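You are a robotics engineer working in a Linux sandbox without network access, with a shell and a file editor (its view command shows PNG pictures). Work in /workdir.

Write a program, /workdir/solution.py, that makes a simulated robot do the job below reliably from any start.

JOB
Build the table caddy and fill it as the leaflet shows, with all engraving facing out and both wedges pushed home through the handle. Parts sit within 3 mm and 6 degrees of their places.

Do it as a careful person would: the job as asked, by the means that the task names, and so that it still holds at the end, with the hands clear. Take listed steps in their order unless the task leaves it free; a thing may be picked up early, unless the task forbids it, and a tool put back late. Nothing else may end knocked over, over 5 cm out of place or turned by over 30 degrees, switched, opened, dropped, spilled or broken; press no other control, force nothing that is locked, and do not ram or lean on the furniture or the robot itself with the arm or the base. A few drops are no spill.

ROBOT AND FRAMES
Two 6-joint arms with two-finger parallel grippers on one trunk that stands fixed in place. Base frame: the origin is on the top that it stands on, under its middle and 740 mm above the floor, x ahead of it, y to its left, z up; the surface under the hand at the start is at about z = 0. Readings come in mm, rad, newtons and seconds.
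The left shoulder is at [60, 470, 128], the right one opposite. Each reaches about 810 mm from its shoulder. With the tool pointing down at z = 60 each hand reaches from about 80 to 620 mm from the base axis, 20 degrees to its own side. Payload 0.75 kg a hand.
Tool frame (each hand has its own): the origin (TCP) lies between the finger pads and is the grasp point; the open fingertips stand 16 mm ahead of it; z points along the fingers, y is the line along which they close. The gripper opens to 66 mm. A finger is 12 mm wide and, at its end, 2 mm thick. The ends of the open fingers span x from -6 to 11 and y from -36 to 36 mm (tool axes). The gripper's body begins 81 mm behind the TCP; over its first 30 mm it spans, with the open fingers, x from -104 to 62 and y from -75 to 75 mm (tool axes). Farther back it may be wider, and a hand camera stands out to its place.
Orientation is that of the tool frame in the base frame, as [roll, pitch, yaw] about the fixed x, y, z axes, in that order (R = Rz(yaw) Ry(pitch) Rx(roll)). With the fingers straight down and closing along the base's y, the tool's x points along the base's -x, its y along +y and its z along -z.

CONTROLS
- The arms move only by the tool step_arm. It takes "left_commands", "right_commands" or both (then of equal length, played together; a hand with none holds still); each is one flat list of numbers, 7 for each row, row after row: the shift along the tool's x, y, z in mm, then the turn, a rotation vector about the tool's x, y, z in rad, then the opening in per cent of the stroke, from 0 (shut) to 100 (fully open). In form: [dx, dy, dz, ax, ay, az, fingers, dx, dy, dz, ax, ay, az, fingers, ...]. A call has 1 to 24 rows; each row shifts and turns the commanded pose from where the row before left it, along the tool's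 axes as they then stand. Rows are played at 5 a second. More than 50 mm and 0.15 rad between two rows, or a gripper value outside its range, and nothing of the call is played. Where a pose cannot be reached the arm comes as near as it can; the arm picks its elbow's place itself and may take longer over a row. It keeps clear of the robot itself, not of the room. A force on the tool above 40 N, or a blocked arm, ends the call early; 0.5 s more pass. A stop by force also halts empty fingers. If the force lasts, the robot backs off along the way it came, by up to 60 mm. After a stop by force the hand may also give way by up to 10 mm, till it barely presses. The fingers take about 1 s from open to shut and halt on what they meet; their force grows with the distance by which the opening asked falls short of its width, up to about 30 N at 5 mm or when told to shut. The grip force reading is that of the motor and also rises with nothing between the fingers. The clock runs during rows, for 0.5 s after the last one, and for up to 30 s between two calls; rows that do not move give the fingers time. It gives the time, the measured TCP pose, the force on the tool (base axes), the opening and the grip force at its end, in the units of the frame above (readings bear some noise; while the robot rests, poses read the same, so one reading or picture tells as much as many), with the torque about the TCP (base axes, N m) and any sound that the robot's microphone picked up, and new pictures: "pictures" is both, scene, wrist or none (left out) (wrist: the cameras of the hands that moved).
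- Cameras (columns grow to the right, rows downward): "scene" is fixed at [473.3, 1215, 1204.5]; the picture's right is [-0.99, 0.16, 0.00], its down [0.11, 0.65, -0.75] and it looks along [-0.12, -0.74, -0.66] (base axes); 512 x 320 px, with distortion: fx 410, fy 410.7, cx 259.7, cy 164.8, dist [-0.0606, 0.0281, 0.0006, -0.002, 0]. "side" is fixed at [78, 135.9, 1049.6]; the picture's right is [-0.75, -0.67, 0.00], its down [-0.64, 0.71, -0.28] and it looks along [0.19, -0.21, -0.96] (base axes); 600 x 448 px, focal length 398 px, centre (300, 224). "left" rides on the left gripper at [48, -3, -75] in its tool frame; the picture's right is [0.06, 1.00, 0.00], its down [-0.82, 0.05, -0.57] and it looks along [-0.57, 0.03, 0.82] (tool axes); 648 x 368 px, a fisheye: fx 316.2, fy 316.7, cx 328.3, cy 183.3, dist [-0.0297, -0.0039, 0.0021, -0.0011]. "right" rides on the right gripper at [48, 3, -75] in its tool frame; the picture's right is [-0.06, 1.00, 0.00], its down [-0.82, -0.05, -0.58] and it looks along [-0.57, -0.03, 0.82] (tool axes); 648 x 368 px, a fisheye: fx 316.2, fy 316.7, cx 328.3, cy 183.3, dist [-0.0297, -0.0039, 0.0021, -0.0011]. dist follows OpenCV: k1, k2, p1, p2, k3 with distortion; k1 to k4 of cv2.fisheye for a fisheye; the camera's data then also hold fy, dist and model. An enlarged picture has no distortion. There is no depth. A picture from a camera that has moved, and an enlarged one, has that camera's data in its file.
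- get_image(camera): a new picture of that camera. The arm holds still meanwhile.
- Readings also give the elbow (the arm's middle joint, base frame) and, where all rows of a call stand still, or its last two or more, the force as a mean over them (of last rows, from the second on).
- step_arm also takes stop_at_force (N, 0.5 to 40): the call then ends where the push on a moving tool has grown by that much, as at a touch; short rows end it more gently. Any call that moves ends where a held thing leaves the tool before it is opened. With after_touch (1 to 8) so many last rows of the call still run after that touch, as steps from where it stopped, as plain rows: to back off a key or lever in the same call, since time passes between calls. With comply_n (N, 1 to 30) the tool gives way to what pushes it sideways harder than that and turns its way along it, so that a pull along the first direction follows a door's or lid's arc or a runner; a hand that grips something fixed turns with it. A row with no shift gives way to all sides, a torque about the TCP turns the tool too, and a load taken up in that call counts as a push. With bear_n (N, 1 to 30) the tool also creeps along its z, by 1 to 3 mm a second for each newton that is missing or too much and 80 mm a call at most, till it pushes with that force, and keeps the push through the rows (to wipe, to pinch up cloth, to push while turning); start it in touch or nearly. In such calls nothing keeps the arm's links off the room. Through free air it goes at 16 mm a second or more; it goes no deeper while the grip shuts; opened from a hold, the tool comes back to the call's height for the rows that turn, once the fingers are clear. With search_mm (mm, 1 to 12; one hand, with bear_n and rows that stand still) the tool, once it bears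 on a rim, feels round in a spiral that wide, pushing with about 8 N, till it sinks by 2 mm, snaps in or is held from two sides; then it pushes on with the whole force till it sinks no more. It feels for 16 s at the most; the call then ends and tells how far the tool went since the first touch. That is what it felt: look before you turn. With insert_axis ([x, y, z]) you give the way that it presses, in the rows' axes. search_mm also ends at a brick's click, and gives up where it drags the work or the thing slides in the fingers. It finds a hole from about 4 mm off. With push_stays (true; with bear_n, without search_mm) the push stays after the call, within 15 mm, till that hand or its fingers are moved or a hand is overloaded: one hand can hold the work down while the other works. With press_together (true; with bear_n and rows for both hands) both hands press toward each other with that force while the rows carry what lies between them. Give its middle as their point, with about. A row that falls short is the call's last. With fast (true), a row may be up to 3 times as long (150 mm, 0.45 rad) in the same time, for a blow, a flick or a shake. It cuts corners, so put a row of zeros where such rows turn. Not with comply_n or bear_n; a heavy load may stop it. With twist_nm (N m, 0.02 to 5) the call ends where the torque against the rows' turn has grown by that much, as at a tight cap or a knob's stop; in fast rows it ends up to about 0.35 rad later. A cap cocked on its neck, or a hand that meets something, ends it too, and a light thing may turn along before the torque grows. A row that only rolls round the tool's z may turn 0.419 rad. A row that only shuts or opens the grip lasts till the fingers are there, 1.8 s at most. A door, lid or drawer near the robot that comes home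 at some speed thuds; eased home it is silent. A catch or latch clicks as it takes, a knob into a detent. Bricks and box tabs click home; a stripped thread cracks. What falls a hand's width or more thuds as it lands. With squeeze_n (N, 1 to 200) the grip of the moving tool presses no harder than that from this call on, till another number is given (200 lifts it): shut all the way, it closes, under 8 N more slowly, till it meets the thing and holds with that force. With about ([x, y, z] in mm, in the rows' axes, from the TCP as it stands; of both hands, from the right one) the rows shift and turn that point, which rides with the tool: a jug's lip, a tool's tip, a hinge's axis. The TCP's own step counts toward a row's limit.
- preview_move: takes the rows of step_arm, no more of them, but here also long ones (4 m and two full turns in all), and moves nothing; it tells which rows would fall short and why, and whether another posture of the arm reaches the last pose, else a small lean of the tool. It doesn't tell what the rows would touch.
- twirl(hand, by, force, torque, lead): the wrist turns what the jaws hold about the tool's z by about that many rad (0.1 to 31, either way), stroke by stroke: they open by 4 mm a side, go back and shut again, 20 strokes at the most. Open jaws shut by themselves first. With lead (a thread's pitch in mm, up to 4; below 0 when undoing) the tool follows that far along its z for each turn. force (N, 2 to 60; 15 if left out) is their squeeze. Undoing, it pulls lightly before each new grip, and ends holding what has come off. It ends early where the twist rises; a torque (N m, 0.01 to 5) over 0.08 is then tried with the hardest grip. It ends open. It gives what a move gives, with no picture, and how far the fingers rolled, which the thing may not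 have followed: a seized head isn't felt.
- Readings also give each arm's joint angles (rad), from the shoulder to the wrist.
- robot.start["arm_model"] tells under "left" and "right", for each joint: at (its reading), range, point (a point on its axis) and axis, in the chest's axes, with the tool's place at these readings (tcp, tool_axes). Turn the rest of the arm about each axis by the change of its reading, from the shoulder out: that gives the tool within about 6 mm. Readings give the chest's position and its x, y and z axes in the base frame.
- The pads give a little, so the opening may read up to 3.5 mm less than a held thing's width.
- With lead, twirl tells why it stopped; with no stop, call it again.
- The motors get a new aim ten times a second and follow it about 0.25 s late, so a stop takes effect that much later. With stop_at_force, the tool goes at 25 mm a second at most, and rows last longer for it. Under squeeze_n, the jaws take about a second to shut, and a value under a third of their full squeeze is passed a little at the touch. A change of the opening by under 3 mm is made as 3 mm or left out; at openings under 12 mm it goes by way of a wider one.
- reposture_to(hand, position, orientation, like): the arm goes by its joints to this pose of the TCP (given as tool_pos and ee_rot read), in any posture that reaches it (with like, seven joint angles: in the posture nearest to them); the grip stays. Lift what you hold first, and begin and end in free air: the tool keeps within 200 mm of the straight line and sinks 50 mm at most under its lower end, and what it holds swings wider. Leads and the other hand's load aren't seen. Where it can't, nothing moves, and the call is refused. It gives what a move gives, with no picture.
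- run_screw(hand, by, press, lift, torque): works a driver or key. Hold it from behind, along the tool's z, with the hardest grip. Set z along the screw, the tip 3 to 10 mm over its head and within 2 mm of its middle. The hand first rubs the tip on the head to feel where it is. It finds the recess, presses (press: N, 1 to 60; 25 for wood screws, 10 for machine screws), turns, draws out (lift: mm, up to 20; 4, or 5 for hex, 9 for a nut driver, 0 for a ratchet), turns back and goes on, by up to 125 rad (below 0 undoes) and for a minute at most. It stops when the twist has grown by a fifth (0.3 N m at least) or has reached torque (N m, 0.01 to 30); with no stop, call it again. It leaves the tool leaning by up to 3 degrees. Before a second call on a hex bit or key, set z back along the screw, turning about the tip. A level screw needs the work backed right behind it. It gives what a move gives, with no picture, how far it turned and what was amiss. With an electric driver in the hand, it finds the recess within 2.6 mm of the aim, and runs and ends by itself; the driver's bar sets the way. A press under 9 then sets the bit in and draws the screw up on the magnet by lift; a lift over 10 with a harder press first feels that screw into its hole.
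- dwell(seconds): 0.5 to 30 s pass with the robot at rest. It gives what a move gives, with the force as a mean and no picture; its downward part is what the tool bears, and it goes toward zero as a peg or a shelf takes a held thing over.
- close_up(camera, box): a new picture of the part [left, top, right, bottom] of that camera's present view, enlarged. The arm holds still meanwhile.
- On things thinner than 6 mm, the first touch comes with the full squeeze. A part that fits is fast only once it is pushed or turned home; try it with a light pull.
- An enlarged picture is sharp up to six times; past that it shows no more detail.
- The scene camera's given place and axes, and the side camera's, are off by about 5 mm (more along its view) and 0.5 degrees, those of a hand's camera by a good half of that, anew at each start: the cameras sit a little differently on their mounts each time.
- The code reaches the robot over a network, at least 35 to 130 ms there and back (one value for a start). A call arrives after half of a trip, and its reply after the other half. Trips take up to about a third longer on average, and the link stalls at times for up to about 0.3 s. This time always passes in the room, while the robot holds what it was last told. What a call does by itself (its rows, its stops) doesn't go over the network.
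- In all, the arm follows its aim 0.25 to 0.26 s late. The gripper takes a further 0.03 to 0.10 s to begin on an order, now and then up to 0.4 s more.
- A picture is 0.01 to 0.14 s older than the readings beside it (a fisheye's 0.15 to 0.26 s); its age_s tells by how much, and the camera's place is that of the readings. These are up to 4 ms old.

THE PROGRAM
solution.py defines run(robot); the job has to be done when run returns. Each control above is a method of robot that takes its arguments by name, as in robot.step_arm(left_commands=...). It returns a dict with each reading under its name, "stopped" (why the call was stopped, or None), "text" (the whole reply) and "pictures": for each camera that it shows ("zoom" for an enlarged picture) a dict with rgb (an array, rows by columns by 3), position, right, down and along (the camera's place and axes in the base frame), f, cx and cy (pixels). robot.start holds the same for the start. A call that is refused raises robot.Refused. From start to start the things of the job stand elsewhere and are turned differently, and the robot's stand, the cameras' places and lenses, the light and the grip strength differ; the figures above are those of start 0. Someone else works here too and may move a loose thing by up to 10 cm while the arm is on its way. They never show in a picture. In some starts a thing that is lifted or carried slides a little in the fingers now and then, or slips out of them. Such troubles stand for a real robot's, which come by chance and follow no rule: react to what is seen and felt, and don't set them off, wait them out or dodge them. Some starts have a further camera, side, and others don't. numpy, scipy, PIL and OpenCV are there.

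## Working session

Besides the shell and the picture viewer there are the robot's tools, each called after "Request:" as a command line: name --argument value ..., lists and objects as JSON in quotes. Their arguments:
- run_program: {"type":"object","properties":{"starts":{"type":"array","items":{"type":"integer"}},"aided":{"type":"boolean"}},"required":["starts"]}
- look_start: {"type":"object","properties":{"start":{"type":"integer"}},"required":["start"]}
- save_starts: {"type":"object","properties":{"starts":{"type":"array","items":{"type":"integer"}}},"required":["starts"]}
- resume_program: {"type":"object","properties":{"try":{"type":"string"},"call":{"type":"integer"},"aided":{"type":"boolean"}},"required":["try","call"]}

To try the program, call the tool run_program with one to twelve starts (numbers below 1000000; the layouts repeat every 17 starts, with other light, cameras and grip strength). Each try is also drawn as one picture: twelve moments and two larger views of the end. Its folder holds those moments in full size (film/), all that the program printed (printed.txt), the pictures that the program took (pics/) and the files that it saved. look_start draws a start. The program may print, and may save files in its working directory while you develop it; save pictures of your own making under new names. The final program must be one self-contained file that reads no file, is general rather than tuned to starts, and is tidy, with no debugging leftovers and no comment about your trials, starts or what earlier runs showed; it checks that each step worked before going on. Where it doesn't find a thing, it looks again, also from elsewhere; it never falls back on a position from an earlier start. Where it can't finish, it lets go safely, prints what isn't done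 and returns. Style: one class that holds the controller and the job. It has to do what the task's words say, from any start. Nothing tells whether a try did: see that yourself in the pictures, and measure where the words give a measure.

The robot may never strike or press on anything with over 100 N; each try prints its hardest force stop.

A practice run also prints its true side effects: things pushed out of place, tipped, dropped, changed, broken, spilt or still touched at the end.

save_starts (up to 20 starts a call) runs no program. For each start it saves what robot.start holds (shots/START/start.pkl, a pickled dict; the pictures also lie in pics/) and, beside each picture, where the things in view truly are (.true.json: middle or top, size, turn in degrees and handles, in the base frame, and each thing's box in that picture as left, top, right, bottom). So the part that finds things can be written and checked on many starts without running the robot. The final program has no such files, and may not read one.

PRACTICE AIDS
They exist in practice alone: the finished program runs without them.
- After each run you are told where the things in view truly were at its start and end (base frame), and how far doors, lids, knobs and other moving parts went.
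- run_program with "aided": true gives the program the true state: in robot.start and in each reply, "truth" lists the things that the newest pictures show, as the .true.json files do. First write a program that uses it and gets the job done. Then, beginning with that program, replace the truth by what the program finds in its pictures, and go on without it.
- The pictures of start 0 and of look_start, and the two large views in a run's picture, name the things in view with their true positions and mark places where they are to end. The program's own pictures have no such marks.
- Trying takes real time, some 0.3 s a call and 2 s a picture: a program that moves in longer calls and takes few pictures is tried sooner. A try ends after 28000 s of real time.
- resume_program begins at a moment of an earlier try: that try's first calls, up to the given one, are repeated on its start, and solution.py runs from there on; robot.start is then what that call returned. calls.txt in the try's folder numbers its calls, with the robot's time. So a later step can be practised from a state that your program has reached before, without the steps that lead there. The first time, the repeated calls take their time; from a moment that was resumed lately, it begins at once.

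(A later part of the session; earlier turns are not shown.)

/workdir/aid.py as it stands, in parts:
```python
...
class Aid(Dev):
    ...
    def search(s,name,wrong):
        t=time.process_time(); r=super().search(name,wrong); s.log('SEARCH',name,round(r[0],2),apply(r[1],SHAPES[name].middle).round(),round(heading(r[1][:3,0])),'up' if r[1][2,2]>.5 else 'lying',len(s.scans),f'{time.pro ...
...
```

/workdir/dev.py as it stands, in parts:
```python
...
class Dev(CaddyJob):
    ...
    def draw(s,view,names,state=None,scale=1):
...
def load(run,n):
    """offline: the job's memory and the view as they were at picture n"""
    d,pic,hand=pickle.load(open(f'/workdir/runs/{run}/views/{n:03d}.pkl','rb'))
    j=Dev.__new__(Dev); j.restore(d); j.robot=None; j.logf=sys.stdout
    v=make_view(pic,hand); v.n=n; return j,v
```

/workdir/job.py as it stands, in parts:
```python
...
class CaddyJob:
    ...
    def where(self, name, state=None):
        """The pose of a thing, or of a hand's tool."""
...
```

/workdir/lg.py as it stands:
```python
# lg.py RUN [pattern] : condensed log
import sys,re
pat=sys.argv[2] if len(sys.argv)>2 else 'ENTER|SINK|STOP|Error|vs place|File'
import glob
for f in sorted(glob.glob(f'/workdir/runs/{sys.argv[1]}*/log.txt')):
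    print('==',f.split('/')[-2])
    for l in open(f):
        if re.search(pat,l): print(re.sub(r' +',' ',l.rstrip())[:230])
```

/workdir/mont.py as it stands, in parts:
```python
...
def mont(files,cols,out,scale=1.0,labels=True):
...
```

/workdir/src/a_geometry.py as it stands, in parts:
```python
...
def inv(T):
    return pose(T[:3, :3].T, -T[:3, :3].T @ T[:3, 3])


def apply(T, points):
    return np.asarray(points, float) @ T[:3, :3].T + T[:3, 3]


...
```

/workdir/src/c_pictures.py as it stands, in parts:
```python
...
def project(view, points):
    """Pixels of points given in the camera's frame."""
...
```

Request:
resume_program --try "041_start34" --call 442 --aided true

```text
start 34: the program ran to its end; ended at 2739 s after 968 calls; force stops 0; side effects: none; picture: runs/043_start34/film.png
truly, at the start (base frame, mm): caddy base middle [244.0, -34.0, 5.0], turned 148.0 degrees; caddy end wall middle [240.0, 245.0, 40.0], turned -90.0 degrees; engraved caddy wall middle [350.0, 245.0, 37.0], turned -90.0 degrees; caddy end wall middle [295.0, 245.0, 40.0], turned -90.0 degrees; engraved caddy wall middle [405.0, 245.0, 37.0], turned -90.0 degrees; caddy handle middle [460.0, 245.0, 75.0], turned -90.0 degrees; ketchup bottle middle [156.0, -211.0, 73.0], turned -103.0 degrees; mustard bottle middle [430.0, -214.0, 73.0], turned -83.0 degrees; salt shaker middle [242.0, -450.0, 44.0], turned 36.0 degrees; pepper shaker middle [558.0, -278.0, 44.0], turned 161.0 degrees; toothpick dispenser middle [518.0, -362.0, 44.0], turned -139.0 degrees; caddy deck middle [315.0, -290.0, 23.0], turned -90.0 degrees; caddy wedge middle [445.0, -37.0, 24.0], turned -90.0 degrees; caddy wedge middle [445.0, -102.0, 24.0], turned -90.0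 degrees; menu plaque middle [445.0, 50.0, 64.0], turned -90.0 degrees; caddy leaflet middle [600.0, 28.0, 133.0], turned -91.0 degrees
truly, at the end (base frame, mm): caddy base middle [223.0, 17.0, 5.0], turned 179.0 degrees; caddy end wall middle [319.0, 16.0, 34.0], turned -90.0 degrees; engraved caddy wall middle [222.0, -39.0, 31.0], turned 0.0 degrees; caddy end wall middle [127.0, 18.0, 34.0], turned -90.0 degrees; engraved caddy wall middle [223.0, 73.0, 31.0], turned 179.0 degrees; caddy handle middle [223.0, 17.0, 69.0], turned 0.0 degrees; ketchup bottle middle [289.0, -13.0, 84.0], turned -45.0 degrees; mustard bottle middle [303.0, -69.0, 21.0], turned -91.0 degrees; salt shaker middle [306.0, 126.0, 17.0], turned -112.0 degrees; pepper shaker middle [633.0, -304.0, 17.0], turned 96.0 degrees; toothpick dispenser middle [224.0, -21.0, 54.0], turned -166.0 degrees; caddy deck middle [223.0, 17.0, 63.0], turned 180.0 degrees; caddy wedge middle [199.0, 18.0, 82.0], turned -91.0 degrees; caddy wedge middle [247.0, 17.0, 82.0], turned -91.0 degrees; menu plaque middle [223.0, 64.0, 67.0], turned 180.0 degrees
```

Request:
resume_program --try "041_start43" --call 604 --aided true

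```text
start 43: the program ran to its end; ended at 4829 s after 1725 calls; force stops 0; side effects: none; picture: runs/044_start43/film.png
truly, at the start (base frame, mm): caddy base middle [219.0, 0.0, 5.0], turned 127.0 degrees; caddy end wall middle [190.0, 245.0, 40.0], turned -90.0 degrees; engraved caddy wall middle [300.0, 245.0, 37.0], turned -90.0 degrees; caddy end wall middle [245.0, 245.0, 40.0], turned -90.0 degrees; engraved caddy wall middle [355.0, 245.0, 37.0], turned -90.0 degrees; caddy handle middle [410.0, 245.0, 75.0], turned -90.0 degrees; ketchup bottle middle [449.0, -313.0, 73.0], turned -120.0 degrees; mustard bottle middle [383.0, -190.0, 73.0], turned 77.0 degrees; salt shaker middle [274.0, -550.0, 44.0], turned 51.0 degrees; pepper shaker middle [288.0, -484.0, 44.0], turned -64.0 degrees; toothpick dispenser middle [365.0, -439.0, 44.0], turned -130.0 degrees; caddy deck middle [265.0, -290.0, 23.0], turned -90.0 degrees; caddy wedge middle [395.0, -37.0, 24.0], turned -90.0 degrees; caddy wedge middle [395.0, -102.0, 24.0], turned -90.0 degrees; menu plaque middle [395.0, 50.0, 64.0], turned -90.0 degrees; caddy leaflet middle [544.0, -15.0, 133.0], turned -93.0 degrees
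truly, at the end (base frame, mm): caddy base middle [227.0, -1.0, 5.0], turned 176.0 degrees; caddy end wall middle [323.0, -8.0, 34.0], turned -94.0 degrees; engraved caddy wall middle [223.0, -57.0, 31.0], turned -4.0 degrees; caddy end wall middle [131.0, 5.0, 34.0], turned -94.0 degrees; engraved caddy wall middle [230.0, 54.0, 31.0], turned 176.0 degrees; caddy handle middle [227.0, -1.0, 69.0], turned -4.0 degrees; ketchup bottle middle [271.0, -291.0, 40.0], turned 149.0 degrees; mustard bottle middle [159.0, -26.0, 84.0], turned -99.0 degrees; salt shaker middle [296.0, 23.0, 55.0], turned -172.0 degrees; pepper shaker middle [31.0, 60.0, 17.0], turned -126.0 degrees; toothpick dispenser middle [244.0, -62.0, 110.0], turned -50.0 degrees; caddy deck middle [227.0, -1.0, 63.0], turned 176.0 degrees; caddy wedge middle [325.0, 147.0, 8.0], turned 44.0 degrees; caddy wedge middle [251.0, -1.0, 82.0], turned -94.0 degrees; menu plaque middle [229.0, 46.0, 67.0], turned 176.0 degrees
```

```bash
cd /workdir; for r in 043 044; do python3 lg.py $r 'NOTE|FALLEN|RESCUE|SEIZED|HOME|SEARCH|CONFIRM' | sed 's/| step.*//' | cut -c1-120 | awk '{k=$2 $3 $4 $5} k!=p {print} {p=k}' | grep -v "no room\|NOTE dropped"; done | head -150
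```

```text
== 043_start34
[846] SEIZED left plaque opening 4.2
[927] SEIZED left second wedge opening 4.2
[935] NOTE DROP second wedge 1.0 [202. 72. 72. 90. 2. -91.]
[964] FALLEN second wedge 0.26 [204. 72. 82.] n [-1. -0.01 0. ] x [ 0.01 -1. -0.04] 4 1.7s
[1000] SEIZED left second wedge opening 4.2
[1049] HOME second wedge
[1081] SEIZED left first wedge opening 4.2
[1089] NOTE DROP first wedge 0.9 [252. 65. 90. 89. 2. -91.]
[1117] FALLEN first wedge 0.32 [259. 64. 83.] n [-1. 0.05 -0.04] x [-0.05 -1. -0.02] 4 1.7s
[1156] SEIZED left first wedge opening 4.2
[1200] HOME first wedge
[1245] SEIZED right salt opening 32.7
[1255] NOTE DROP salt 1.0 [291. 37. 80. 1. -1. 179.]
[1298] SEARCH salt 0.64 [314. 119. 17.] 158 lying 4 0.8s
[1307] CONFIRM salt True [311.2 124.2 17. ] -22.1 tilt 90.0
[1310] NOTE aside salt
[1356] NOTE aside salt
[1400] NOTE aside salt
[1445] NOTE aside salt
[1486] NOTE aside salt
[1550] SEIZED right pepper opening 32.7
[1556] NOTE DROP pepper 0.29 [ 579. -325. 197. -11. -9. 45.]
[1582] SEARCH pepper 0.5 [ 611. -310. 17.] -172 lying 3 0.6s
[1586] CONFIRM pepper True [ 636.1 -306. 17. ] 7.2 tilt 90.0
[1593] NOTE aside pepper
[1627] NOTE aside pepper
[1658] NOTE aside pepper
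[1692] NOTE aside pepper
[1725] NOTE aside pepper
[1776] SEIZED right toothpicks opening 25.8
[1782] NOTE DROP toothpicks 0.78 [256. -62. 82. 4. -1. 173.]
[1815] SEARCH toothpicks 0.59 [ 240. -140. 13.] 33 lying 4 0.7s
[1820] CONFIRM toothpicks True [ 222.7 -151.9 12.6] -30.8 tilt 90.0
[1826] NOTE aside toothpicks
[1834] NOTE aside ketchup
[1856] SEIZED right ketchup opening 40.8
[1915] SEIZED right toothpicks opening 24.9
[2083] HOME toothpicks
[2120] SEIZED right ketchup opening 40.8
[2126] NOTE DROP ketchup 0.37 [ 475. -338. 119. -5. 5. 97.]
[2152] SEARCH ketchup 0.8 [ 484. -423. 73.] 74 up 3 0.5s
[2155] CONFIRM ketchup True [ 482.4 -427.4 72.9] -105.6 tilt 0.0
[2180] SEIZED right ketchup opening 40.8
[2259] HOME ketchup
[2294] SEIZED right mustard opening 40.8
[2299] NOTE DROP mustard 0.4 [ 312. -122. 81. 5. -2. 168.]
[2333] SEARCH mustard 0.65 [310. -75. 21.] -177 lying 4 0.6s
[2339] CONFIRM mustard True [307.7 -69.2 21. ] -178.7 tilt 90.0
[2346] NOTE aside mustard
[2391] NOTE aside mustard
[2436] NOTE aside mustard
[2481] NOTE aside mustard
[2524] NOTE aside mustard
[2584] SEIZED left plaque opening 4.2
[2592] NOTE DROP plaque 0.95 [228. 68. 82. 88. 0. 180.]
[2637] FALLEN plaque 0.8 [250. 69. 122.] n [-0.07 1. -0. ] x [-1. -0.07 0.01] 4 1.7s
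[2674] SEIZED left plaque opening 4.2
[2725] HOME plaque
== 044_start43
[1096] SEIZED left plaque opening 4.2
[1174] SEIZED left second wedge opening 4.2
[1180] NOTE DROP second wedge 0.47 [309. 131. 157. 75. 16. -50.]
[1208] FALLEN second wedge 0.48 [320. 143. 6.] n [ 0.03 -0.19 0.98] x [ 0.71 -0.69 -0.16] 4 1.4s
[1235] FALLEN second wedge 0.39 [386. 73. -1.] n [-0.02 -0.22 0.98] x [ 0.12 -0.97 -0.21] 6 1.7s
[1255] RESCUE second wedge False
[1263] RESCUE second wedge False
[1271] RESCUE second wedge False
[1279] RESCUE second wedge False
[1287] RESCUE second wedge False
[1309] SEIZED left first wedge opening 4.2
[1317] NOTE DROP first wedge 1.0 [223. 76. 71. 90. 2. -78.]
[1345] FALLEN first wedge 0.29 [213. 72. 69.] n [-0.03 0. -1. ] x [ 0.1 -0.99 -0. ] 4 1.6s
[1381] SEIZED left first wedge opening 14.3
[1419] SEIZED right first wedge opening 4.2
[1469] SEIZED left first wedge opening 4.2
[1482] RESCUE first wedge True
[1780] HOME first wedge
[1827] SEIZED right salt opening 32.9
[1833] NOTE DROP salt 0.35 [ 403. -454. 171. -12. -5. 69.]
[1852] SEARCH salt 0.6 [ 230. -478. 44.] -157 up 2 0.4s
[1860] CONFIRM salt False [ 230.3 -478.3 44. ] 22.6 tilt 0.0
[1884] SEARCH salt 0.64 [ 440. -501. 17.] 173 lying 4 0.7s
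[1887] CONFIRM salt True [ 449.3 -506.4 17.1] 171.9 tilt 90.0
[1894] NOTE aside salt
[1915] SEIZED right salt opening 31.5
[2050] NOTE the salt can't be set down 
[2238] SEIZED right salt opening 32.9
[2326] HOME salt
[2374] SEIZED right pepper opening 32.5
[2388] NOTE DROP pepper 0.89 [153. 54. 125. -5. 1. 178.]
[2423] SEARCH pepper 0.62 [49. 46. 44.] 13 up 4 0.5s
[2427] CONFIRM pepper False [49.3 45.5 44. ] 12.7 tilt 0.0
[2446] SEARCH pepper 0.54 [157. -64. 44.] -123 up 6 0.8s
[2450] CONFIRM pepper False [156.6 -63.9 44. ] 57.3 tilt 0.0
[2466] SEARCH pepper 0.45 [ 3. 61. 44.] -46 up 8 0.9s
[2476] CONFIRM pepper False [ 2.6 60.9 44. ] -46.5 tilt 0.0
[2490] SEARCH pepper 0.35 [216. 33. 17.] -76 lying 10 1.6s
[2494] CONFIRM pepper False [215.8 32.6 17. ] -76.0 tilt 90.0
[2510] SEARCH pepper 0.66 [48. 45. 44.] -103 up 12 1.6s
[2515] CONFIRM pepper False [47.8 45.3 44. ] 77.0 tilt 0.0
[2539] SEARCH pepper 0.55 [157. -64. 44.] -16 up 14 2.1s
[2545] CONFIRM pepper False [157. -64.3 44. ] -15.9 tilt 0.0
[2562] SEARCH pepper 0.47 [22. 62. 44.] -91 up 16 2.3s
[2577] CONFIRM pepper False [21.6 61.8 44. ] 89.1 tilt 0.0
[2591] SEARCH pepper 0.4 [ 51. 365. 17.] 179 lying 18 2.2s
[2602] CONFIRM pepper False [ 51.2 364.8 17. ] -1.2 tilt 90.0
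[2615] NOTE the pepper isn't found | locate find
[2645] SEARCH pepper 0.62 [52. 44. 44.] 97 up 4 0.7s
[2649] CONFIRM pepper False [52.3 43.6 44. ] -83.3 tilt 0.0
[2666] SEARCH pepper 0.41 [160. -61. 44.] -79 up 6 1.1s
[2671] CONFIRM pepper False [159.6 -61.1 44. ] -78.6 tilt 0.0
[2690] SEARCH pepper 0.47 [23. 64. 17.] 150 lying 8 1.0s
[2701] CONFIRM pepper True [28.7 60.9 17. ] 146.3 tilt 90.0
[2705] NOTE aside pepper
[2760] NOTE aside pepper
[2815] NOTE aside pepper
[2866] NOTE aside pepper
[2941] SEIZED right toothpicks opening 24.8
[2948] NOTE DROP toothpicks 0.94 [219. -48. 81. 2. -0. 175.]
[2992] SEARCH toothpicks 0.36 [ 344. -167. 43.] 89 up 4 0.5s
[2996] CONFIRM toothpicks False [ 344.2 -167.5 43.2] 89.5 tilt 0.0
[3014] SEARCH toothpicks 0.32 [ 305. -113. 43.] -40 up 6 1.1s
[3020] CONFIRM toothpicks False [ 304.6 -113.5 43.2] -39.7 tilt 0.0
[3036] SEARCH toothpicks 0.26 [ 330. -134. 43.] 60 up 8 0.9s
[3040] CONFIRM toothpicks False [ 329.6 -134. 43.2] 60.5 tilt 0.0
[3058] SEARCH toothpicks 0.19 [281. -93. 43.] 180 up 10 1.2s
[3062] CONFIRM toothpicks False [281.2 -93.1 43.2] -0.3 tilt 0.0
[3078] SEARCH toothpicks 0.16 [ 350. -159. 13.] -50 lying 12 1.4s
[3083] CONFIRM toothpicks False [ 349.7 -158.9 12.6] -50.3 tilt 90.0
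[3100] SEARCH toothpicks 0.21 [ 305. -114. 43.] -65 up 14 2.3s
[3106] CONFIRM toothpicks False [ 305.3 -113.9 43.2] -65.2 tilt 0.0
[3123] SEARCH toothpicks 0.14 [ 330. -134. 13.] -37 lying 16 1.8s
[3130] CONFIRM toothpicks False [ 330.2 -134.2 12.6] -37.3 tilt 90.0
[3148] SEARCH toothpicks 0.3 [260. -40. 13.] 110 lying 18 2.7s
[3154] CONFIRM toothpicks False [260.3 -39.6 12.6] -70.3 tilt 90.0
[3173] NOTE the toothpicks isn't found | locate find
[3203] SEARCH toothpicks 0.38 [ 342. -167. 43.] -115 up 4 0.6s
[3209] CONFIRM toothpicks False [ 342.2 -167.1 43.2] 64.6 tilt 0.0
[3225] SEARCH toothpicks 0.3 [238. -66. 43.] -167 up 6 0.9s
[3231] CONFIRM toothpicks False [238.3 -65.7 43.2] 12.7 tilt 0.0
[3245] SEARCH toothpicks 0.15 [ 267. -114. 43.] -81 up 8 1.0s
[3250] CONFIRM toothpicks False [ 266.6 -114.4 43.2] -80.6 tilt 0.0
[3267] SEARCH toothpicks 0.16 [ 317. -130. 43.] -174 up 10 1.1s
[3272] CONFIRM toothpicks False [ 316.6 -129.8 43.2] 5.6 tilt 0.0
[3290] SEARCH toothpicks 0.19 [279. -71. 43.] 92 up 12 1.2s
[3295] CONFIRM toothpicks False [279.4 -71.2 43.2] -88.3 tilt 0.0
[3311] SEARCH toothpicks 0.5 [238. -66. 43.] -172 up 14 1.5s
[3317] CONFIRM toothpicks False [238.2 -65.6 43.2] 7.8 tilt 0.0
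[3335] SEARCH toothpicks 0.11 [ 374. -114. 43.] 105 up 16 1.6s
```

```bash
cd /workdir && cp -r src v/src_ctx9a && cat > t10.py <<'E'
from dev import *
from mont import mont
ims=[]
for n in (123,122):
    j,v=load('041_start39',n); j.logf=open('/dev/null','w'); j.missing=set()
    im=j.draw(v,[],scale=2); C=inv(j.where(v.hand+' camera'))@j.where('racks')
    def line(a,b,col):
        for q in (project(v,apply(C,np.linspace(a,b,30)))+.5)*2-.5: cv2.circle(im,tuple(int(x) for x in q.round()),1,col,-1)
    for x in range(-110,111,55):
        for d in (-12,12): line((x+d,-80,24),(x+d,80,24),(0,0,255))
        for y in (-80,80): line((x-12,y,24),(x+12,y,24),(0,0,255))
    for x in (-128,128): line((x,-80,8),(x,80,8),(0,255,0))
    for y in (-80,80): line((-128,y,8),(128,y,8),(0,255,0))
    ims.append(im[:480,340:1000])
mont(ims,2,'v/a.png',1)
E
python3 t10.py; grep -h -B3 "CHECK near long wall" runs/042_start45/log.txt | grep -o "'near long wall': ([^)]*)\|CHECK near long wall [-0-9]* [TF]" | tr '\n' ' ' | sed "s/'near long wall'://g; s/CHECK near long wall//g" | cut -c1-1500; echo; for s in 44 46 49; do grep -h -B1 "CHECK \(handle\|first end\|second end\)" runs/042_start$s/log.txt | grep -v "^--" | paste - - | python3 -c "
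import sys,re
for l in sys.stdin:
    n=re.search(r'CHECK (.*?) -?\d+ (\w)',l); m=n and re.search(re.escape(n[1])+r\"': \(([\d.]+), (\d+)\",l)
    if m: print(m[1],m[2],n[2],end=' | ')
print()"; done; sed -n 60,95p src/c_pictures.py; sed -n 85,128p src/a_geometry.py
```

```text
 (0.99, 173)  30 T  (0.41, 96)  35 F  (0.61, 81)  (0.61, 83)  0 T  (0.6, 98)  (0.6, 98)  -35 T  (0.53, 82)  (0.44, 91)  30 F  (0.4, 94)  (0.41, 98)  55 F  (0.16, 61)  (0.16, 61)  35 F  (0.41, 43)  (0.44, 43)  0 F  (0.43, 54)  (0.43, 54)  -35 F  (0.28, 63)  35 F  (0.57, 44)  (0.54, 53)  0 T  (0.51, 48)  (0.54, 50)  -35 F  (0.24, 60)  35 F  (0.33, 43)  (0.31, 44)  0 F  (0.44, 61)  (0.44, 61)  -35 F  (0.58, 104)  (0.57, 105)  35 T  (0.67, 99)  (0.67, 99)  0 T  (0.61, 99)  (0.35, 55)  -35 T  (0.56, 77)  (0.56, 77)  30 T  (0.54, 80)  (0.55, 80)  30 F  (0.33, 64)  (0.29, 59)  55 F  (0.45, 91)  (0.45, 91)  35 F  (0.57, 50)  (0.65, 63)  0 T  (0.26, 58)  (0.26, 58)  -35 F  (1.0, 120)  (1.0, 119)  35 T  (1.0, 123)  (1.0, 123)  0 T  (1.0, 191)  (1.0, 191)  -35 T  (1.0, 105)  (1.0, 105)  30 T 

0.94 281 T | 0.89 285 T | 0.95 276 T | 0.92 259 T | 0.91 103 T | 0.95 74 T | 0.93 77 T | 0.93 109 T | 0.94 74 T | 0.94 74 T | 0.94 74 T | 0.93 74 T | 
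0.97 291 T | 0.97 262 T | 0.96 273 T | 0.96 299 T | 0.99 277 T | 0.97 264 T | 0.98 278 T | 0.98 254 T | 
0.96 288 T | 0.93 225 T | 0.93 275 T | 0.93 269 T | 0.9 106 T | 0.97 130 T | 0.91 133 T | 0.95 91 T | 0.91 140 T | 1.0 73 T | 0.65 40 T | 0.71 32 T | 0.84 24 T | 0.87 47 T | 0.85 47 T | 0.9 45 T | 0.91 45 T | 
def seek_edges(view, pixels, normals, kinds, reach):
    """How far along its normal each edge lies in the picture, and how clear it is (0 to 1)."""
    steps = np.arange(-reach - 1.5, reach + 1.6, 0.5)
    rgb = sample(view.rgb, pixels[:, None] + steps[:, None] * normals[:, None])
    wood, light = woodiness(rgb), rgb.mean(2)
    kinds = kinds[:, None]
    change = np.where(kinds == RIM_ON_GROUND, light[:, 2:] - light[:, :-2], wood[:, :-2] - wood[:, 2:])
    if (kinds >= BODY).any():
        change = np.where(kinds >= BODY, np.linalg.norm(rgb[:, 2:] - rgb[:, :-2], axis=2) * 0.7, change)
    middle, steps = change[:, 1:-1], steps[2:-2]
    contrast = np.minimum(middle / (light[:, 2:-2] + 25), 0.2)
    peak = (middle >= change[:, :-2]) & (middle > change[:, 2:]) & (middle > 3)
    score = np.where(peak, contrast, 0) * np.exp(-(steps / reach) ** 2)
    rows, best = np.arange(len(pixels)), score.argmax(1)
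    offsets, fine = steps[best], np.arange(-2.5, 2.6, 0.5)
    for _ in range(2):
        linear = sample(view.linear, pixels[:, None] + (offsets[:, None] + fine)[..., None] * normals[:, None])
        rise = np.einsum("nkc,nc->nk", linear[:, 2:] - linear[:, :-2], linear[:, -2] - linear[:, 1])
        weights = np.maximum(rise, 0) ** 2 + 1e-20
        offsets = offsets + weights @ fine[1:-1] / weights.sum(1)
    return offsets, np.where(score[rows, best] > 0, np.clip(contrast[rows, best] / 0.08, 0, 1), 0)


def sight_noise(middle):
    """The covariance of the error that one picture makes in a thing's twist: most of it is in depth."""
    sight = unit(middle)
    frame = adjoint(pose(rot(np.cross((0, 0, 1), sight)), middle))
    return frame @ np.diag(SIGHT ** 2) @ frame.T


def edge_sectors(view, tint=None):
    """At each pixel where a tint, or else wood, ends: the direction in which it does, in 16ths of a turn."""
    level = np.log(view.rgb + 12) @ np.float32(tint) if tint else np.log(np.maximum(woodiness(view.rgb), 0) + 25)
    gx, gy = (cv2.Sobel(level, cv2.CV_32F, *d) for d in ((1, 0), (0, 1)))
    found = cv2.Canny((gx * 500).astype(np.int16), (gy * 500).astype(np.int16), 120, 240, L2gradient=True) > 0
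    return np.where(found, np.arctan2(-gy, -gx) * 8 / np.pi, np.nan)
    A[:3, :3] = A[3:, 3:] = R
    A[:3, 3:] = np.array([[0, -z, y], [z, 0, -x], [-y, x, 0]]) @ R
    return A


def unit(v):
    return v / (np.linalg.norm(v, axis=-1, keepdims=True) + 1e-12)


def heading(v):
    return np.arctan2(v[1], v[0]) / DEG


DOWN = turn("y", 180)
UPRIGHT = turn("x", 90)


# ---------------------------------------------------------------- convex solids

def lattice(xs, ys, zs):
    return np.array(list(itertools.product(xs, ys, zs)), float)


def corners(x0, x1, y0, y1, z0, z1):
    return lattice((x0, x1), (y0, y1), (z0, z1))


def solid(points, step=8.0):
    """A convex solid: ten bounding planes, and points along its edges."""
    points = np.unique(np.array(points, float), axis=0)
    planes = np.unique(np.round(ConvexHull(points).equations, 6) + 0.0, axis=0)
    on = np.abs(points @ planes[:, :3].T + planes[:, 3]) < 1e-2
    rim = [np.linspace(points[i], points[j], int(np.linalg.norm(points[i] - points[j]) / step) + 2)
           for i, j in itertools.combinations(range(len(points)), 2) if (on[i] & on[j]).sum() >= 2]
    return Record(planes=np.resize(planes, (10, 4)), points=np.unique(np.vstack(rim), axis=0))


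def block(*limits, step=8.0):
    return solid(corners(*limits), step)


def column(radius, z0, z1, top=None):
    angles = np.arange(8) * 45 * DEG
    return solid([(1.04 * r * np.cos(a), 1.04 * r * np.sin(a), z)
```

View /workdir/v/a.png

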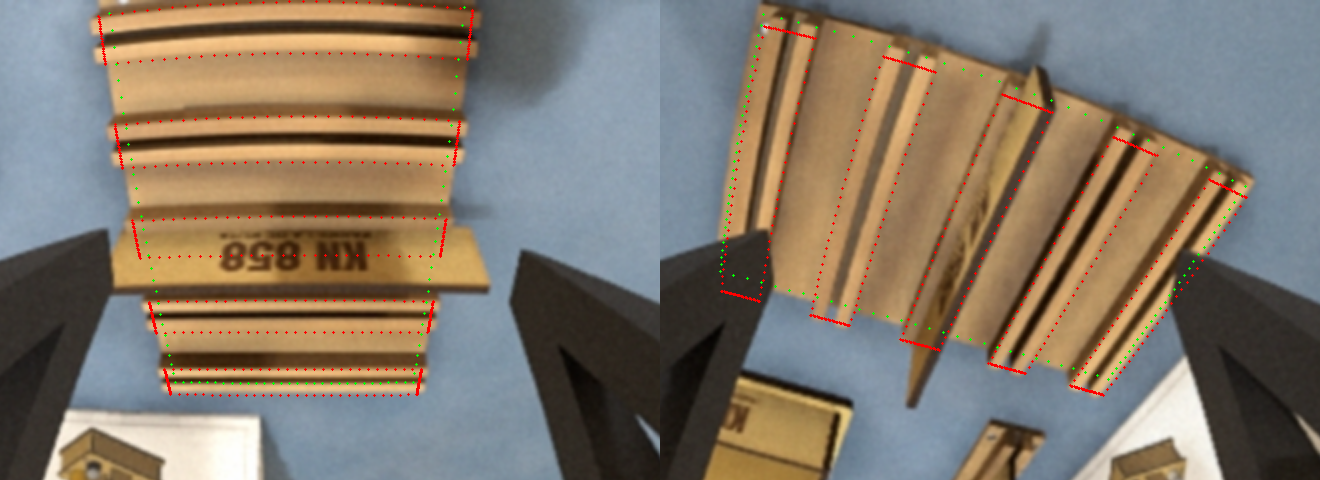

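```bash
cd /workdir && ls && wc -l src/*.py && cat src/f_handling.py
```

```text
__pycache__
aid.py
ba.py
build.py
cal1.py
cal2.py
crop.py
dev.py
dev_all.py
dev_base.py
dev_drop.py
dev_plates.py
dev_res.py
dev_survey.py
dump.py
e1.py
e2.py
e3.py
e4.py
e5.py
ed.py
exp1.py
exp2.py
exp3.py
exp4.py
exp5.py
fake.py
fs.py
job.py
kin.py
lg.py
meas1.py
meas2.py
meas3.py
mont.py
multi.py
ortho.py
pics
plot.py
pv.py
raw.py
resid.py
runs
shots
slips.py
sm.py
solution.py
src
start0
stats.py
stats2.py
t.py
t1.py
t10.py
t2.py
t3.py
t4.py
t5.py
t6.py
t7.py
t8.py
t9.py
tab2.py
tools_cmp.py
tools_tab.py
v
vis.py
xlib.py
zoom.py
   247 src/a_geometry.py
   252 src/b2_models.py
   114 src/b_shapes.py
   182 src/c_pictures.py
   267 src/d_estimate.py
   270 src/e_motion.py
   317 src/f_handling.py
   223 src/g_finding.py
   208 src/h_job.py
     3 src/z_run.py
  2083 total
    # ------------------------------------------------------------ handling

    def near(self, name):
        """A thing, and the flat parts around it whose edges help to place it."""
        middle = self.where(name)[:3, 3]
        return [name] + [other for other, thing in self.things.items() if thing.shape and thing.shape.flat
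                         and np.linalg.norm(self.where(other)[:3, 3] - middle) < 200]

    def choose_grasp(self, hand, name, choices, here, goal, ignore=()):
        """The grasp, and the twin turn of the thing at its goal, that leave the most room at both ends.

        Either end may be None. Grasps like those that have just failed cost more. Gives the room less the cost,
        the grasp and the twin.
        """
        how, scene, known = HANDLING[name], self.obstacles(hand, [name, *ignore], False), {}

        def room(T, grasp, leaving):
            key = (leaving, *T.round(1).ravel())
            if key not in known:
                rise = 25 + how.gates[0].level if leaving else 38
                opening = min(grasp.width + 10, grasp.opening) if leaving else grasp.opening
                known[key] = 12
                for width, way in [(opening, shift(z=rise * share) @ T) for share in (0, 1, 0.5)] + [
                        (opening if leaving else STROKE, T @ shift(z=-grasp.clear - 25))]:
                    if known[key] > 2:
                        found = self.room_at(hand, way, empty_gripper(width), scene)
                        known[key] = min(known[key], found + grasp.press / 2)
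                q = arm_joints(hand, shift(z=rise) @ T)
                known[key] -= 0.1 * q[5] ** 2 + 30 * max(0.6 - q[2], 0)
            return known[key]

        best = (-np.inf, None, None)
        for grasp in sorted(choices, key=lambda grasp: grasp.cost):
            if 12 - grasp.cost <= best[0]:
                break
            first = 12 if here is None else room(here @ grasp.pose, grasp, False)
            cost = grasp.cost + 2 * sum(here is not None and span(T, here @ grasp.pose) < 45 for T in self.snags)
            for twin in how.twins if first > 2 else ():
                last = 12 if goal is None else room(goal @ inv(twin) @ grasp.pose, grasp, True)
                score = 0.9 * min(first, last) + 0.1 * max(first, last) - cost if last > 2 else -np.inf
                if score > best[0]:
                    best = (score, grasp, twin)
        return best

    def close_on(self, hand, name, grasp):
        """Comes to a thing along the fingers, looking on the way, and shuts them on it."""
        self.grasp[hand], tolerance = grasp, min(0.15 * (grasp.opening - grasp.width), 1.5)

        def look():
            self.unsettle(name, 0.1)
            self.look(hand, self.near(name), self.outline(name), True)
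            if name in self.missing:
                raise RuntimeError(f"the {name} isn't where it was")

        def hover():
            goal = self.where(name) @ grasp.pose
            return goal @ shift(z=-grasp.clear), -16 * goal[:3, 2], [(0, 0, TIP)]

        self.snags.append(self.where(name) @ grasp.pose)
        self.travel(hand, self.snags[-1] @ shift(z=-grasp.clear - 25), 3)
        look()
        self.grip(hand, grasp.opening)
        for _ in range(3):
            self.settle(hand, *hover(), tolerance)
            look()
            if self.miss(hand, *hover()) < 1.5 * tolerance:
                break
        self.slide(hand, self.where(name) @ grasp.pose @ shift(z=grasp.press), 8, 1)
        self.grip(hand, 0, squeeze_n=grasp.squeeze)
        if not self.holds(hand):
            self.let_go(hand)
            raise RuntimeError(f"the fingers missed the {name}")
        self.snags.clear()

    def holds(self, hand):
        return -4 < self.reply[hand + "_opening"] - self.grasp[hand].width < 2.5

    def let_go(self, hand):
        """Opens the fingers and draws them back."""
        grasp = self.grasp[hand]
        self.grip(hand, min(grasp.opening, grasp.width + 10))
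        self.adrift.add(hand)
        self.play(hand, [self.aim[hand] @ shift(z=-share * (grasp.clear + 28)) for share in np.arange(1, 7) / 6])
        self.open_wide(hand)

    def seize(self, hand, name, grasp, twin):
        """Shuts the fingers on a thing, which goes along with them from then on."""
        self.close_on(hand, name, grasp)
        self.source = self.where(name) @ twin
        off = gap(self.where(name) @ grasp.pose, self.where(hand)) * [1, 0, 1, 0, 1, 0]
        self.put(name, inv(grasp.pose @ screw(off)) @ twin, np.zeros(6), hand)
        self.loosen(name, spread(0.3, 0.4, 0.3, 0.7, 0.3, 0.7), self.where(hand) @ shift(z=TIP - 5))
        self.unsettle(name, 0.5)

    def pick(self, hand, name, grasp, twin):
        """Takes a thing out of its rest."""
        how, out = HANDLING[name], 38 * Z
        if self.things[name].parent == "base":
            out = self.seat(name)[:3, :3] @ how.back * (how.gates[0].level + 20)
        self.park(OTHER[hand])
        self.seize(hand, name, grasp, twin)
        self.slide(hand, shift(*out) @ self.where(hand), 8)

    def meeting(self, name, choices):
        """One of some grasps, and a pose in the air for a held plate at which the other hand can take it so."""
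        giver = self.things[name].parent
        taker, found = OTHER[giver], []
        body, held, scene = self.body(giver), self.relative(giver, name), self.obstacles(giver, other_arm=False)
        turns = Rotation.from_quat(self.random.normal(size=(4000, 4))).as_matrix()
        for R, grasp in zip(turns, itertools.cycle(choices)):
            T = pose(R, self.random.uniform((220, -120, 220), (400, 120, 340))) @ shift(*-SHAPES[name].middle)
            joints = [self.reach(hand, T @ tool) for hand, tool in (
                (giver, held), (taker, grasp.pose), (taker, grasp.pose @ shift(z=-grasp.clear - 35)))]
            if all(q is not None for q in joints):
                ease = min(np.min(joints - JOINT_LOW), np.min(JOINT_HIGH - joints), 0.5)
                found.append((grasp.cost / 20 - ease, len(found), grasp, T, joints))
        for _, _, grasp, T, joints in sorted(found):
            arm = gather(links(giver, joints[0]))
            both_arms = Record(planes=np.vstack([scene.planes, arm.planes]), points=scene.points)
            if self.clearance(giver, joints[0], body, scene) > 35 and all(
                    self.clearance(taker, q, empty_gripper(STROKE), both_arms) > 35 for q in joints[1:]):
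                return grasp, T
        raise RuntimeError(f"the hands can't pass the {name}")

    def hand_over(self, name, choices, twin):
        """Passes a held plate to the other hand, which takes it in one of some grasps."""
        giver = self.things[name].parent
        taker, (grasp, T) = OTHER[giver], self.meeting(name, choices)
        self.travel(giver, self.tool_for(name, T), 3)
        self.unsettle(name)
        self.look(giver, [name], self.outline(name), True)
        sight = T[:3, 2] * np.sign(T[:3, 2] @ (T[:3, 3] - SHOULDER[taker] - 500 * Z))
        if self.watch(taker, self.outline(name), heading(sight), min(np.arccos(-sight[2]) / DEG, 75), 240, 0, [name]):
            self.look(taker, [name], self.outline(name), True)
        self.seize(taker, name, grasp, twin)
        self.unsettle(name, 0.5)
        self.let_go(giver)
        self.park(giver)

    def rescue(self, name, goal):
        """Takes a fallen plate as best it can, and passes it on till it is held as its goal asks. Tells if so."""
        how, here, same = HANDLING[name], self.where(name), np.eye(4)
        _, final, twin = self.choose_grasp(how.hand, name, how.grasps, None, goal)
        helps = [grasp for grasp in how.rescues if final and apart(grasp, final) > 6]
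        helped, second, _ = self.choose_grasp(OTHER[how.hand], name, helps, here, None)
        alone, first, _ = self.choose_grasp(how.hand, name, how.rescues, here, None)
        if helps and alone > helped + 3:
            self.pick(how.hand, name, first, same)
            self.hand_over(name, [grasp for grasp in helps if not grasp.press and apart(grasp, first) > 6], same)
        elif second:
            self.pick(OTHER[how.hand], name, second, same)
        else:
            return False
        self.hand_over(name, [final], twin)
        return True

    def tool_for(self, name, T):
        """The tool pose that puts a held thing at T."""
        return T @ inv(self.relative(name, self.things[name].parent))

    def seat(self, name):
        """Where a part belongs, going by the part that guides it in."""
        host = HANDLING[name].host
        return self.where(host) @ inv(ON_BASE[host]) @ ON_BASE[name]

    def offset(self, name, T):
        """How far a thing's feet lie from where they would with the thing at T."""
        return apply(self.where(name), HANDLING[name].feet) - apply(T, HANDLING[name].feet)

    def focus(self, name):
        return np.vstack([apply(self.where("base"), corners(-106, 106, -66, 66, 0, WALL)), self.outline(name)])

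    def observe(self, hand, name, rough=False):
        """Looks at a part and the caddy together. Tells whether the picture shows both."""
        for loose in (name, "base"):
            self.unsettle(loose, 0.05)
        if self.things[name].parent == OTHER[hand]:
            self.look(OTHER[hand], self.near("base") + [name], self.focus(name), rough)
        seen = self.look(hand, self.near("base") + [name], self.focus(name), rough)
        return name in seen and len(seen) > 1

    def inspect(self, hand, name):
        """Looks at a part and the caddy from the views that suit it."""
        seen = False
        for bearing, tilt in HANDLING[name].views:
            points = np.vstack([apply(T, HANDLING[name].feet) for T in (self.where(name), self.seat(name))])
            points = np.vstack([points + step for step in corners(-15, 15, -15, 15, 10, 25)])
            if self.watch(hand, points, bearing, tilt, 320, ignore=[name, "base"]):
                seen |= self.observe(hand, name, not seen)
        return seen

    def enter(self, name, seat, gate, side, aside, look):
        """Gets a held thing into an opening, with the corner on one side leading.

        A tab has next to no play along its slot. So the plate is tilted till one corner leads, that corner is
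        dipped in, and the plate is slid to the slot's end, where it drops.
        """
        hand, how = self.things[name].parent, HANDLING[name]
        low = gate.corner * [side, 1, 1]
        lean = shift(-side * gate.inset) @ shift(*low) @ turn("z", -side * gate.tilt) @ shift(*-low)
        onward, up, across = (seat(0)[:3, :3] @ axis for axis in (side * X, how.back, Z))

        def advanced(T, depth):
            if up[2] < 0.9:
                return shift(*-depth * up) @ T
            return self.dipped(hand, T, apply(self.relative(name, hand), low), depth)

        def hover():
            entry = self.tool_for(name, shift(*0.3 * aside) @ seat(gate.level - 1) @ lean)
            above = advanced(entry, -4)
            foot, points = (apply(self.relative(name, hand), p) for p in (low, how.feet))
            return above, 18 * unit(apply(above, foot) - apply(entry, foot)) + 7 * aside, points

        def lead(axis):
            return (apply(self.where(name), low) - apply(seat(gate.level), low)) @ axis

        def dip(depth):
            self.play(hand, [advanced(self.aim[hand], depth * share) for share in (0.4, 0.7, 1)], 1)

        for _ in range(3):
            self.settle(hand, *hover(), 0.65, 6)
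            look()
            if self.miss(hand, *hover()) < 0.85:
                break
        for _ in range(3):
            if lead(up) + gate.depth > 0.6:
                dip(lead(up) + gate.depth)
        for _ in range(6):
            if gate.tilt and side and lead(up) > -gate.drop and lead(onward) < gate.play:
                step = 3 * onward - np.clip(0.7 * lead(across), -1.5, 1.5) * across
                self.play(hand, [shift(*step * share) @ self.aim[hand] for share in (0.5, 1)])
        if lead(up) > -gate.drop:
            dip(5)
        look(True)
        return lead(up) < -np.clip(gate.depth + 0.4, 1.8, 3)

    def short_of(self, name, T):
        """How much further in a thing has to go to be at T."""
        return (self.offset(name, T) @ T[:3, :3] @ HANDLING[name].back).max()

    def sink(self, name, seat, level, look):
        """Moves on a thing that has entered its opening, and tells whether it got to a level."""
        for push in (1, 3):
            free = self.ease(self.things[name].parent, self.tool_for(name, seat(level - push)))
            look(True)
            if not free or self.short_of(name, seat(level)) < (2.5 if level else 1.5):
                break
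        return (self.short_of(name, seat(level)) < (4 if level else 3)
                and np.abs(self.offset(name, seat(level))).max() < 7)

    def lower(self, name, place, gates, aside, look, stray=0.0):
        """Brings a held thing through its openings to its place, and tells whether it got there."""
        hand, back = self.things[name].parent, HANDLING[name].back

        def seat(level):
            return place() @ shift(*level * back)

        def passes(gate, side, end):
            off = shift(*np.cross(back, self.random.normal(size=3)) * stray)
            levels = [gate.level - 6] * (gate.level > end + 12) + [end]
            return (self.enter(name, lambda level: seat(level) @ off, gate, side, aside, look)
                    and all(self.sink(name, seat, level, look) for level in levels))

        inner = 1 if place()[:3, 0] @ (SHOULDER[hand] - place()[:3, 3]) > 0 else -1
        return all(any(passes(gate, inner * side, end) for side in gate.sides)
                   for gate, end in zip(gates, [below.level + 8 for below in gates[1:]] + [0]))

    def set_in(self, name):
        """Puts a held part into the caddy. If it won't go, it is drawn out, seen afresh, and aimed a little off."""
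        hand, how = self.things[name].parent, HANDLING[name]
        aside = self.seat(name)[:3, :3] @ how.aside

        def look(touched=False):
            for loose in (name, "base") if touched else ():
                self.unsettle(loose, 0.35)
            self.observe(OTHER[hand], name, touched)

        def above():
            start = shift(*15 * aside * (how.gates[0].level < WALL)) @ self.seat(name)
            return self.tool_for(name, start @ shift(*(how.gates[0].level + 25) * how.back))

        self.travel(hand, above())
        for stray in (0, 0.4, 0.8):
            if not self.inspect(OTHER[hand], name):
                raise RuntimeError(f"the {name} isn't seen over the caddy")
            if self.lower(name, lambda: self.seat(name), how.gates, aside, look, stray):
                return self.leave(name, "base")
            self.slide(hand, above(), 6)
            self.unsettle(name, 0.5)
            self.unsettle("base", 0.5)
        raise RuntimeError(f"the {name} doesn't go in")

    def leave(self, name, parent):
        """Lets go of a thing where it now rests."""
        hand = self.things[name].parent
        self.put(name, self.relative(name, parent), np.zeros(6), parent)
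        self.unsettle(name)
        self.let_go(hand)

    def set_down(self, name, T, parent=None):
        """Stands a held thing on the table or in a rack, at a pose in that frame."""
        hand = self.things[name].parent

        def place():
            return self.where(parent) @ T if parent else T

        for stray in (0, 1, 1.5):
            self.travel(hand, self.tool_for(name, shift(z=40) @ place()))
            self.unsettle(name, 0.5)
            self.look(hand, self.near(name), self.outline(name), True)
            if self.lower(name, place, [gate(16, sides=(0, 0))], np.zeros(3), lambda *_: None, stray):
                doubt = spread(2, 0.5, 0.6, 1.5, 0.3, 0.3) if parent else spread(2, 2, 0.3, 0.1, 0.1, 0)
                self.put(name, T, doubt, parent)
                return self.let_go(hand)
            self.slide(hand, shift(z=25) @ self.where(hand), 6)
        raise RuntimeError(f"the {name} can't be set down")
```

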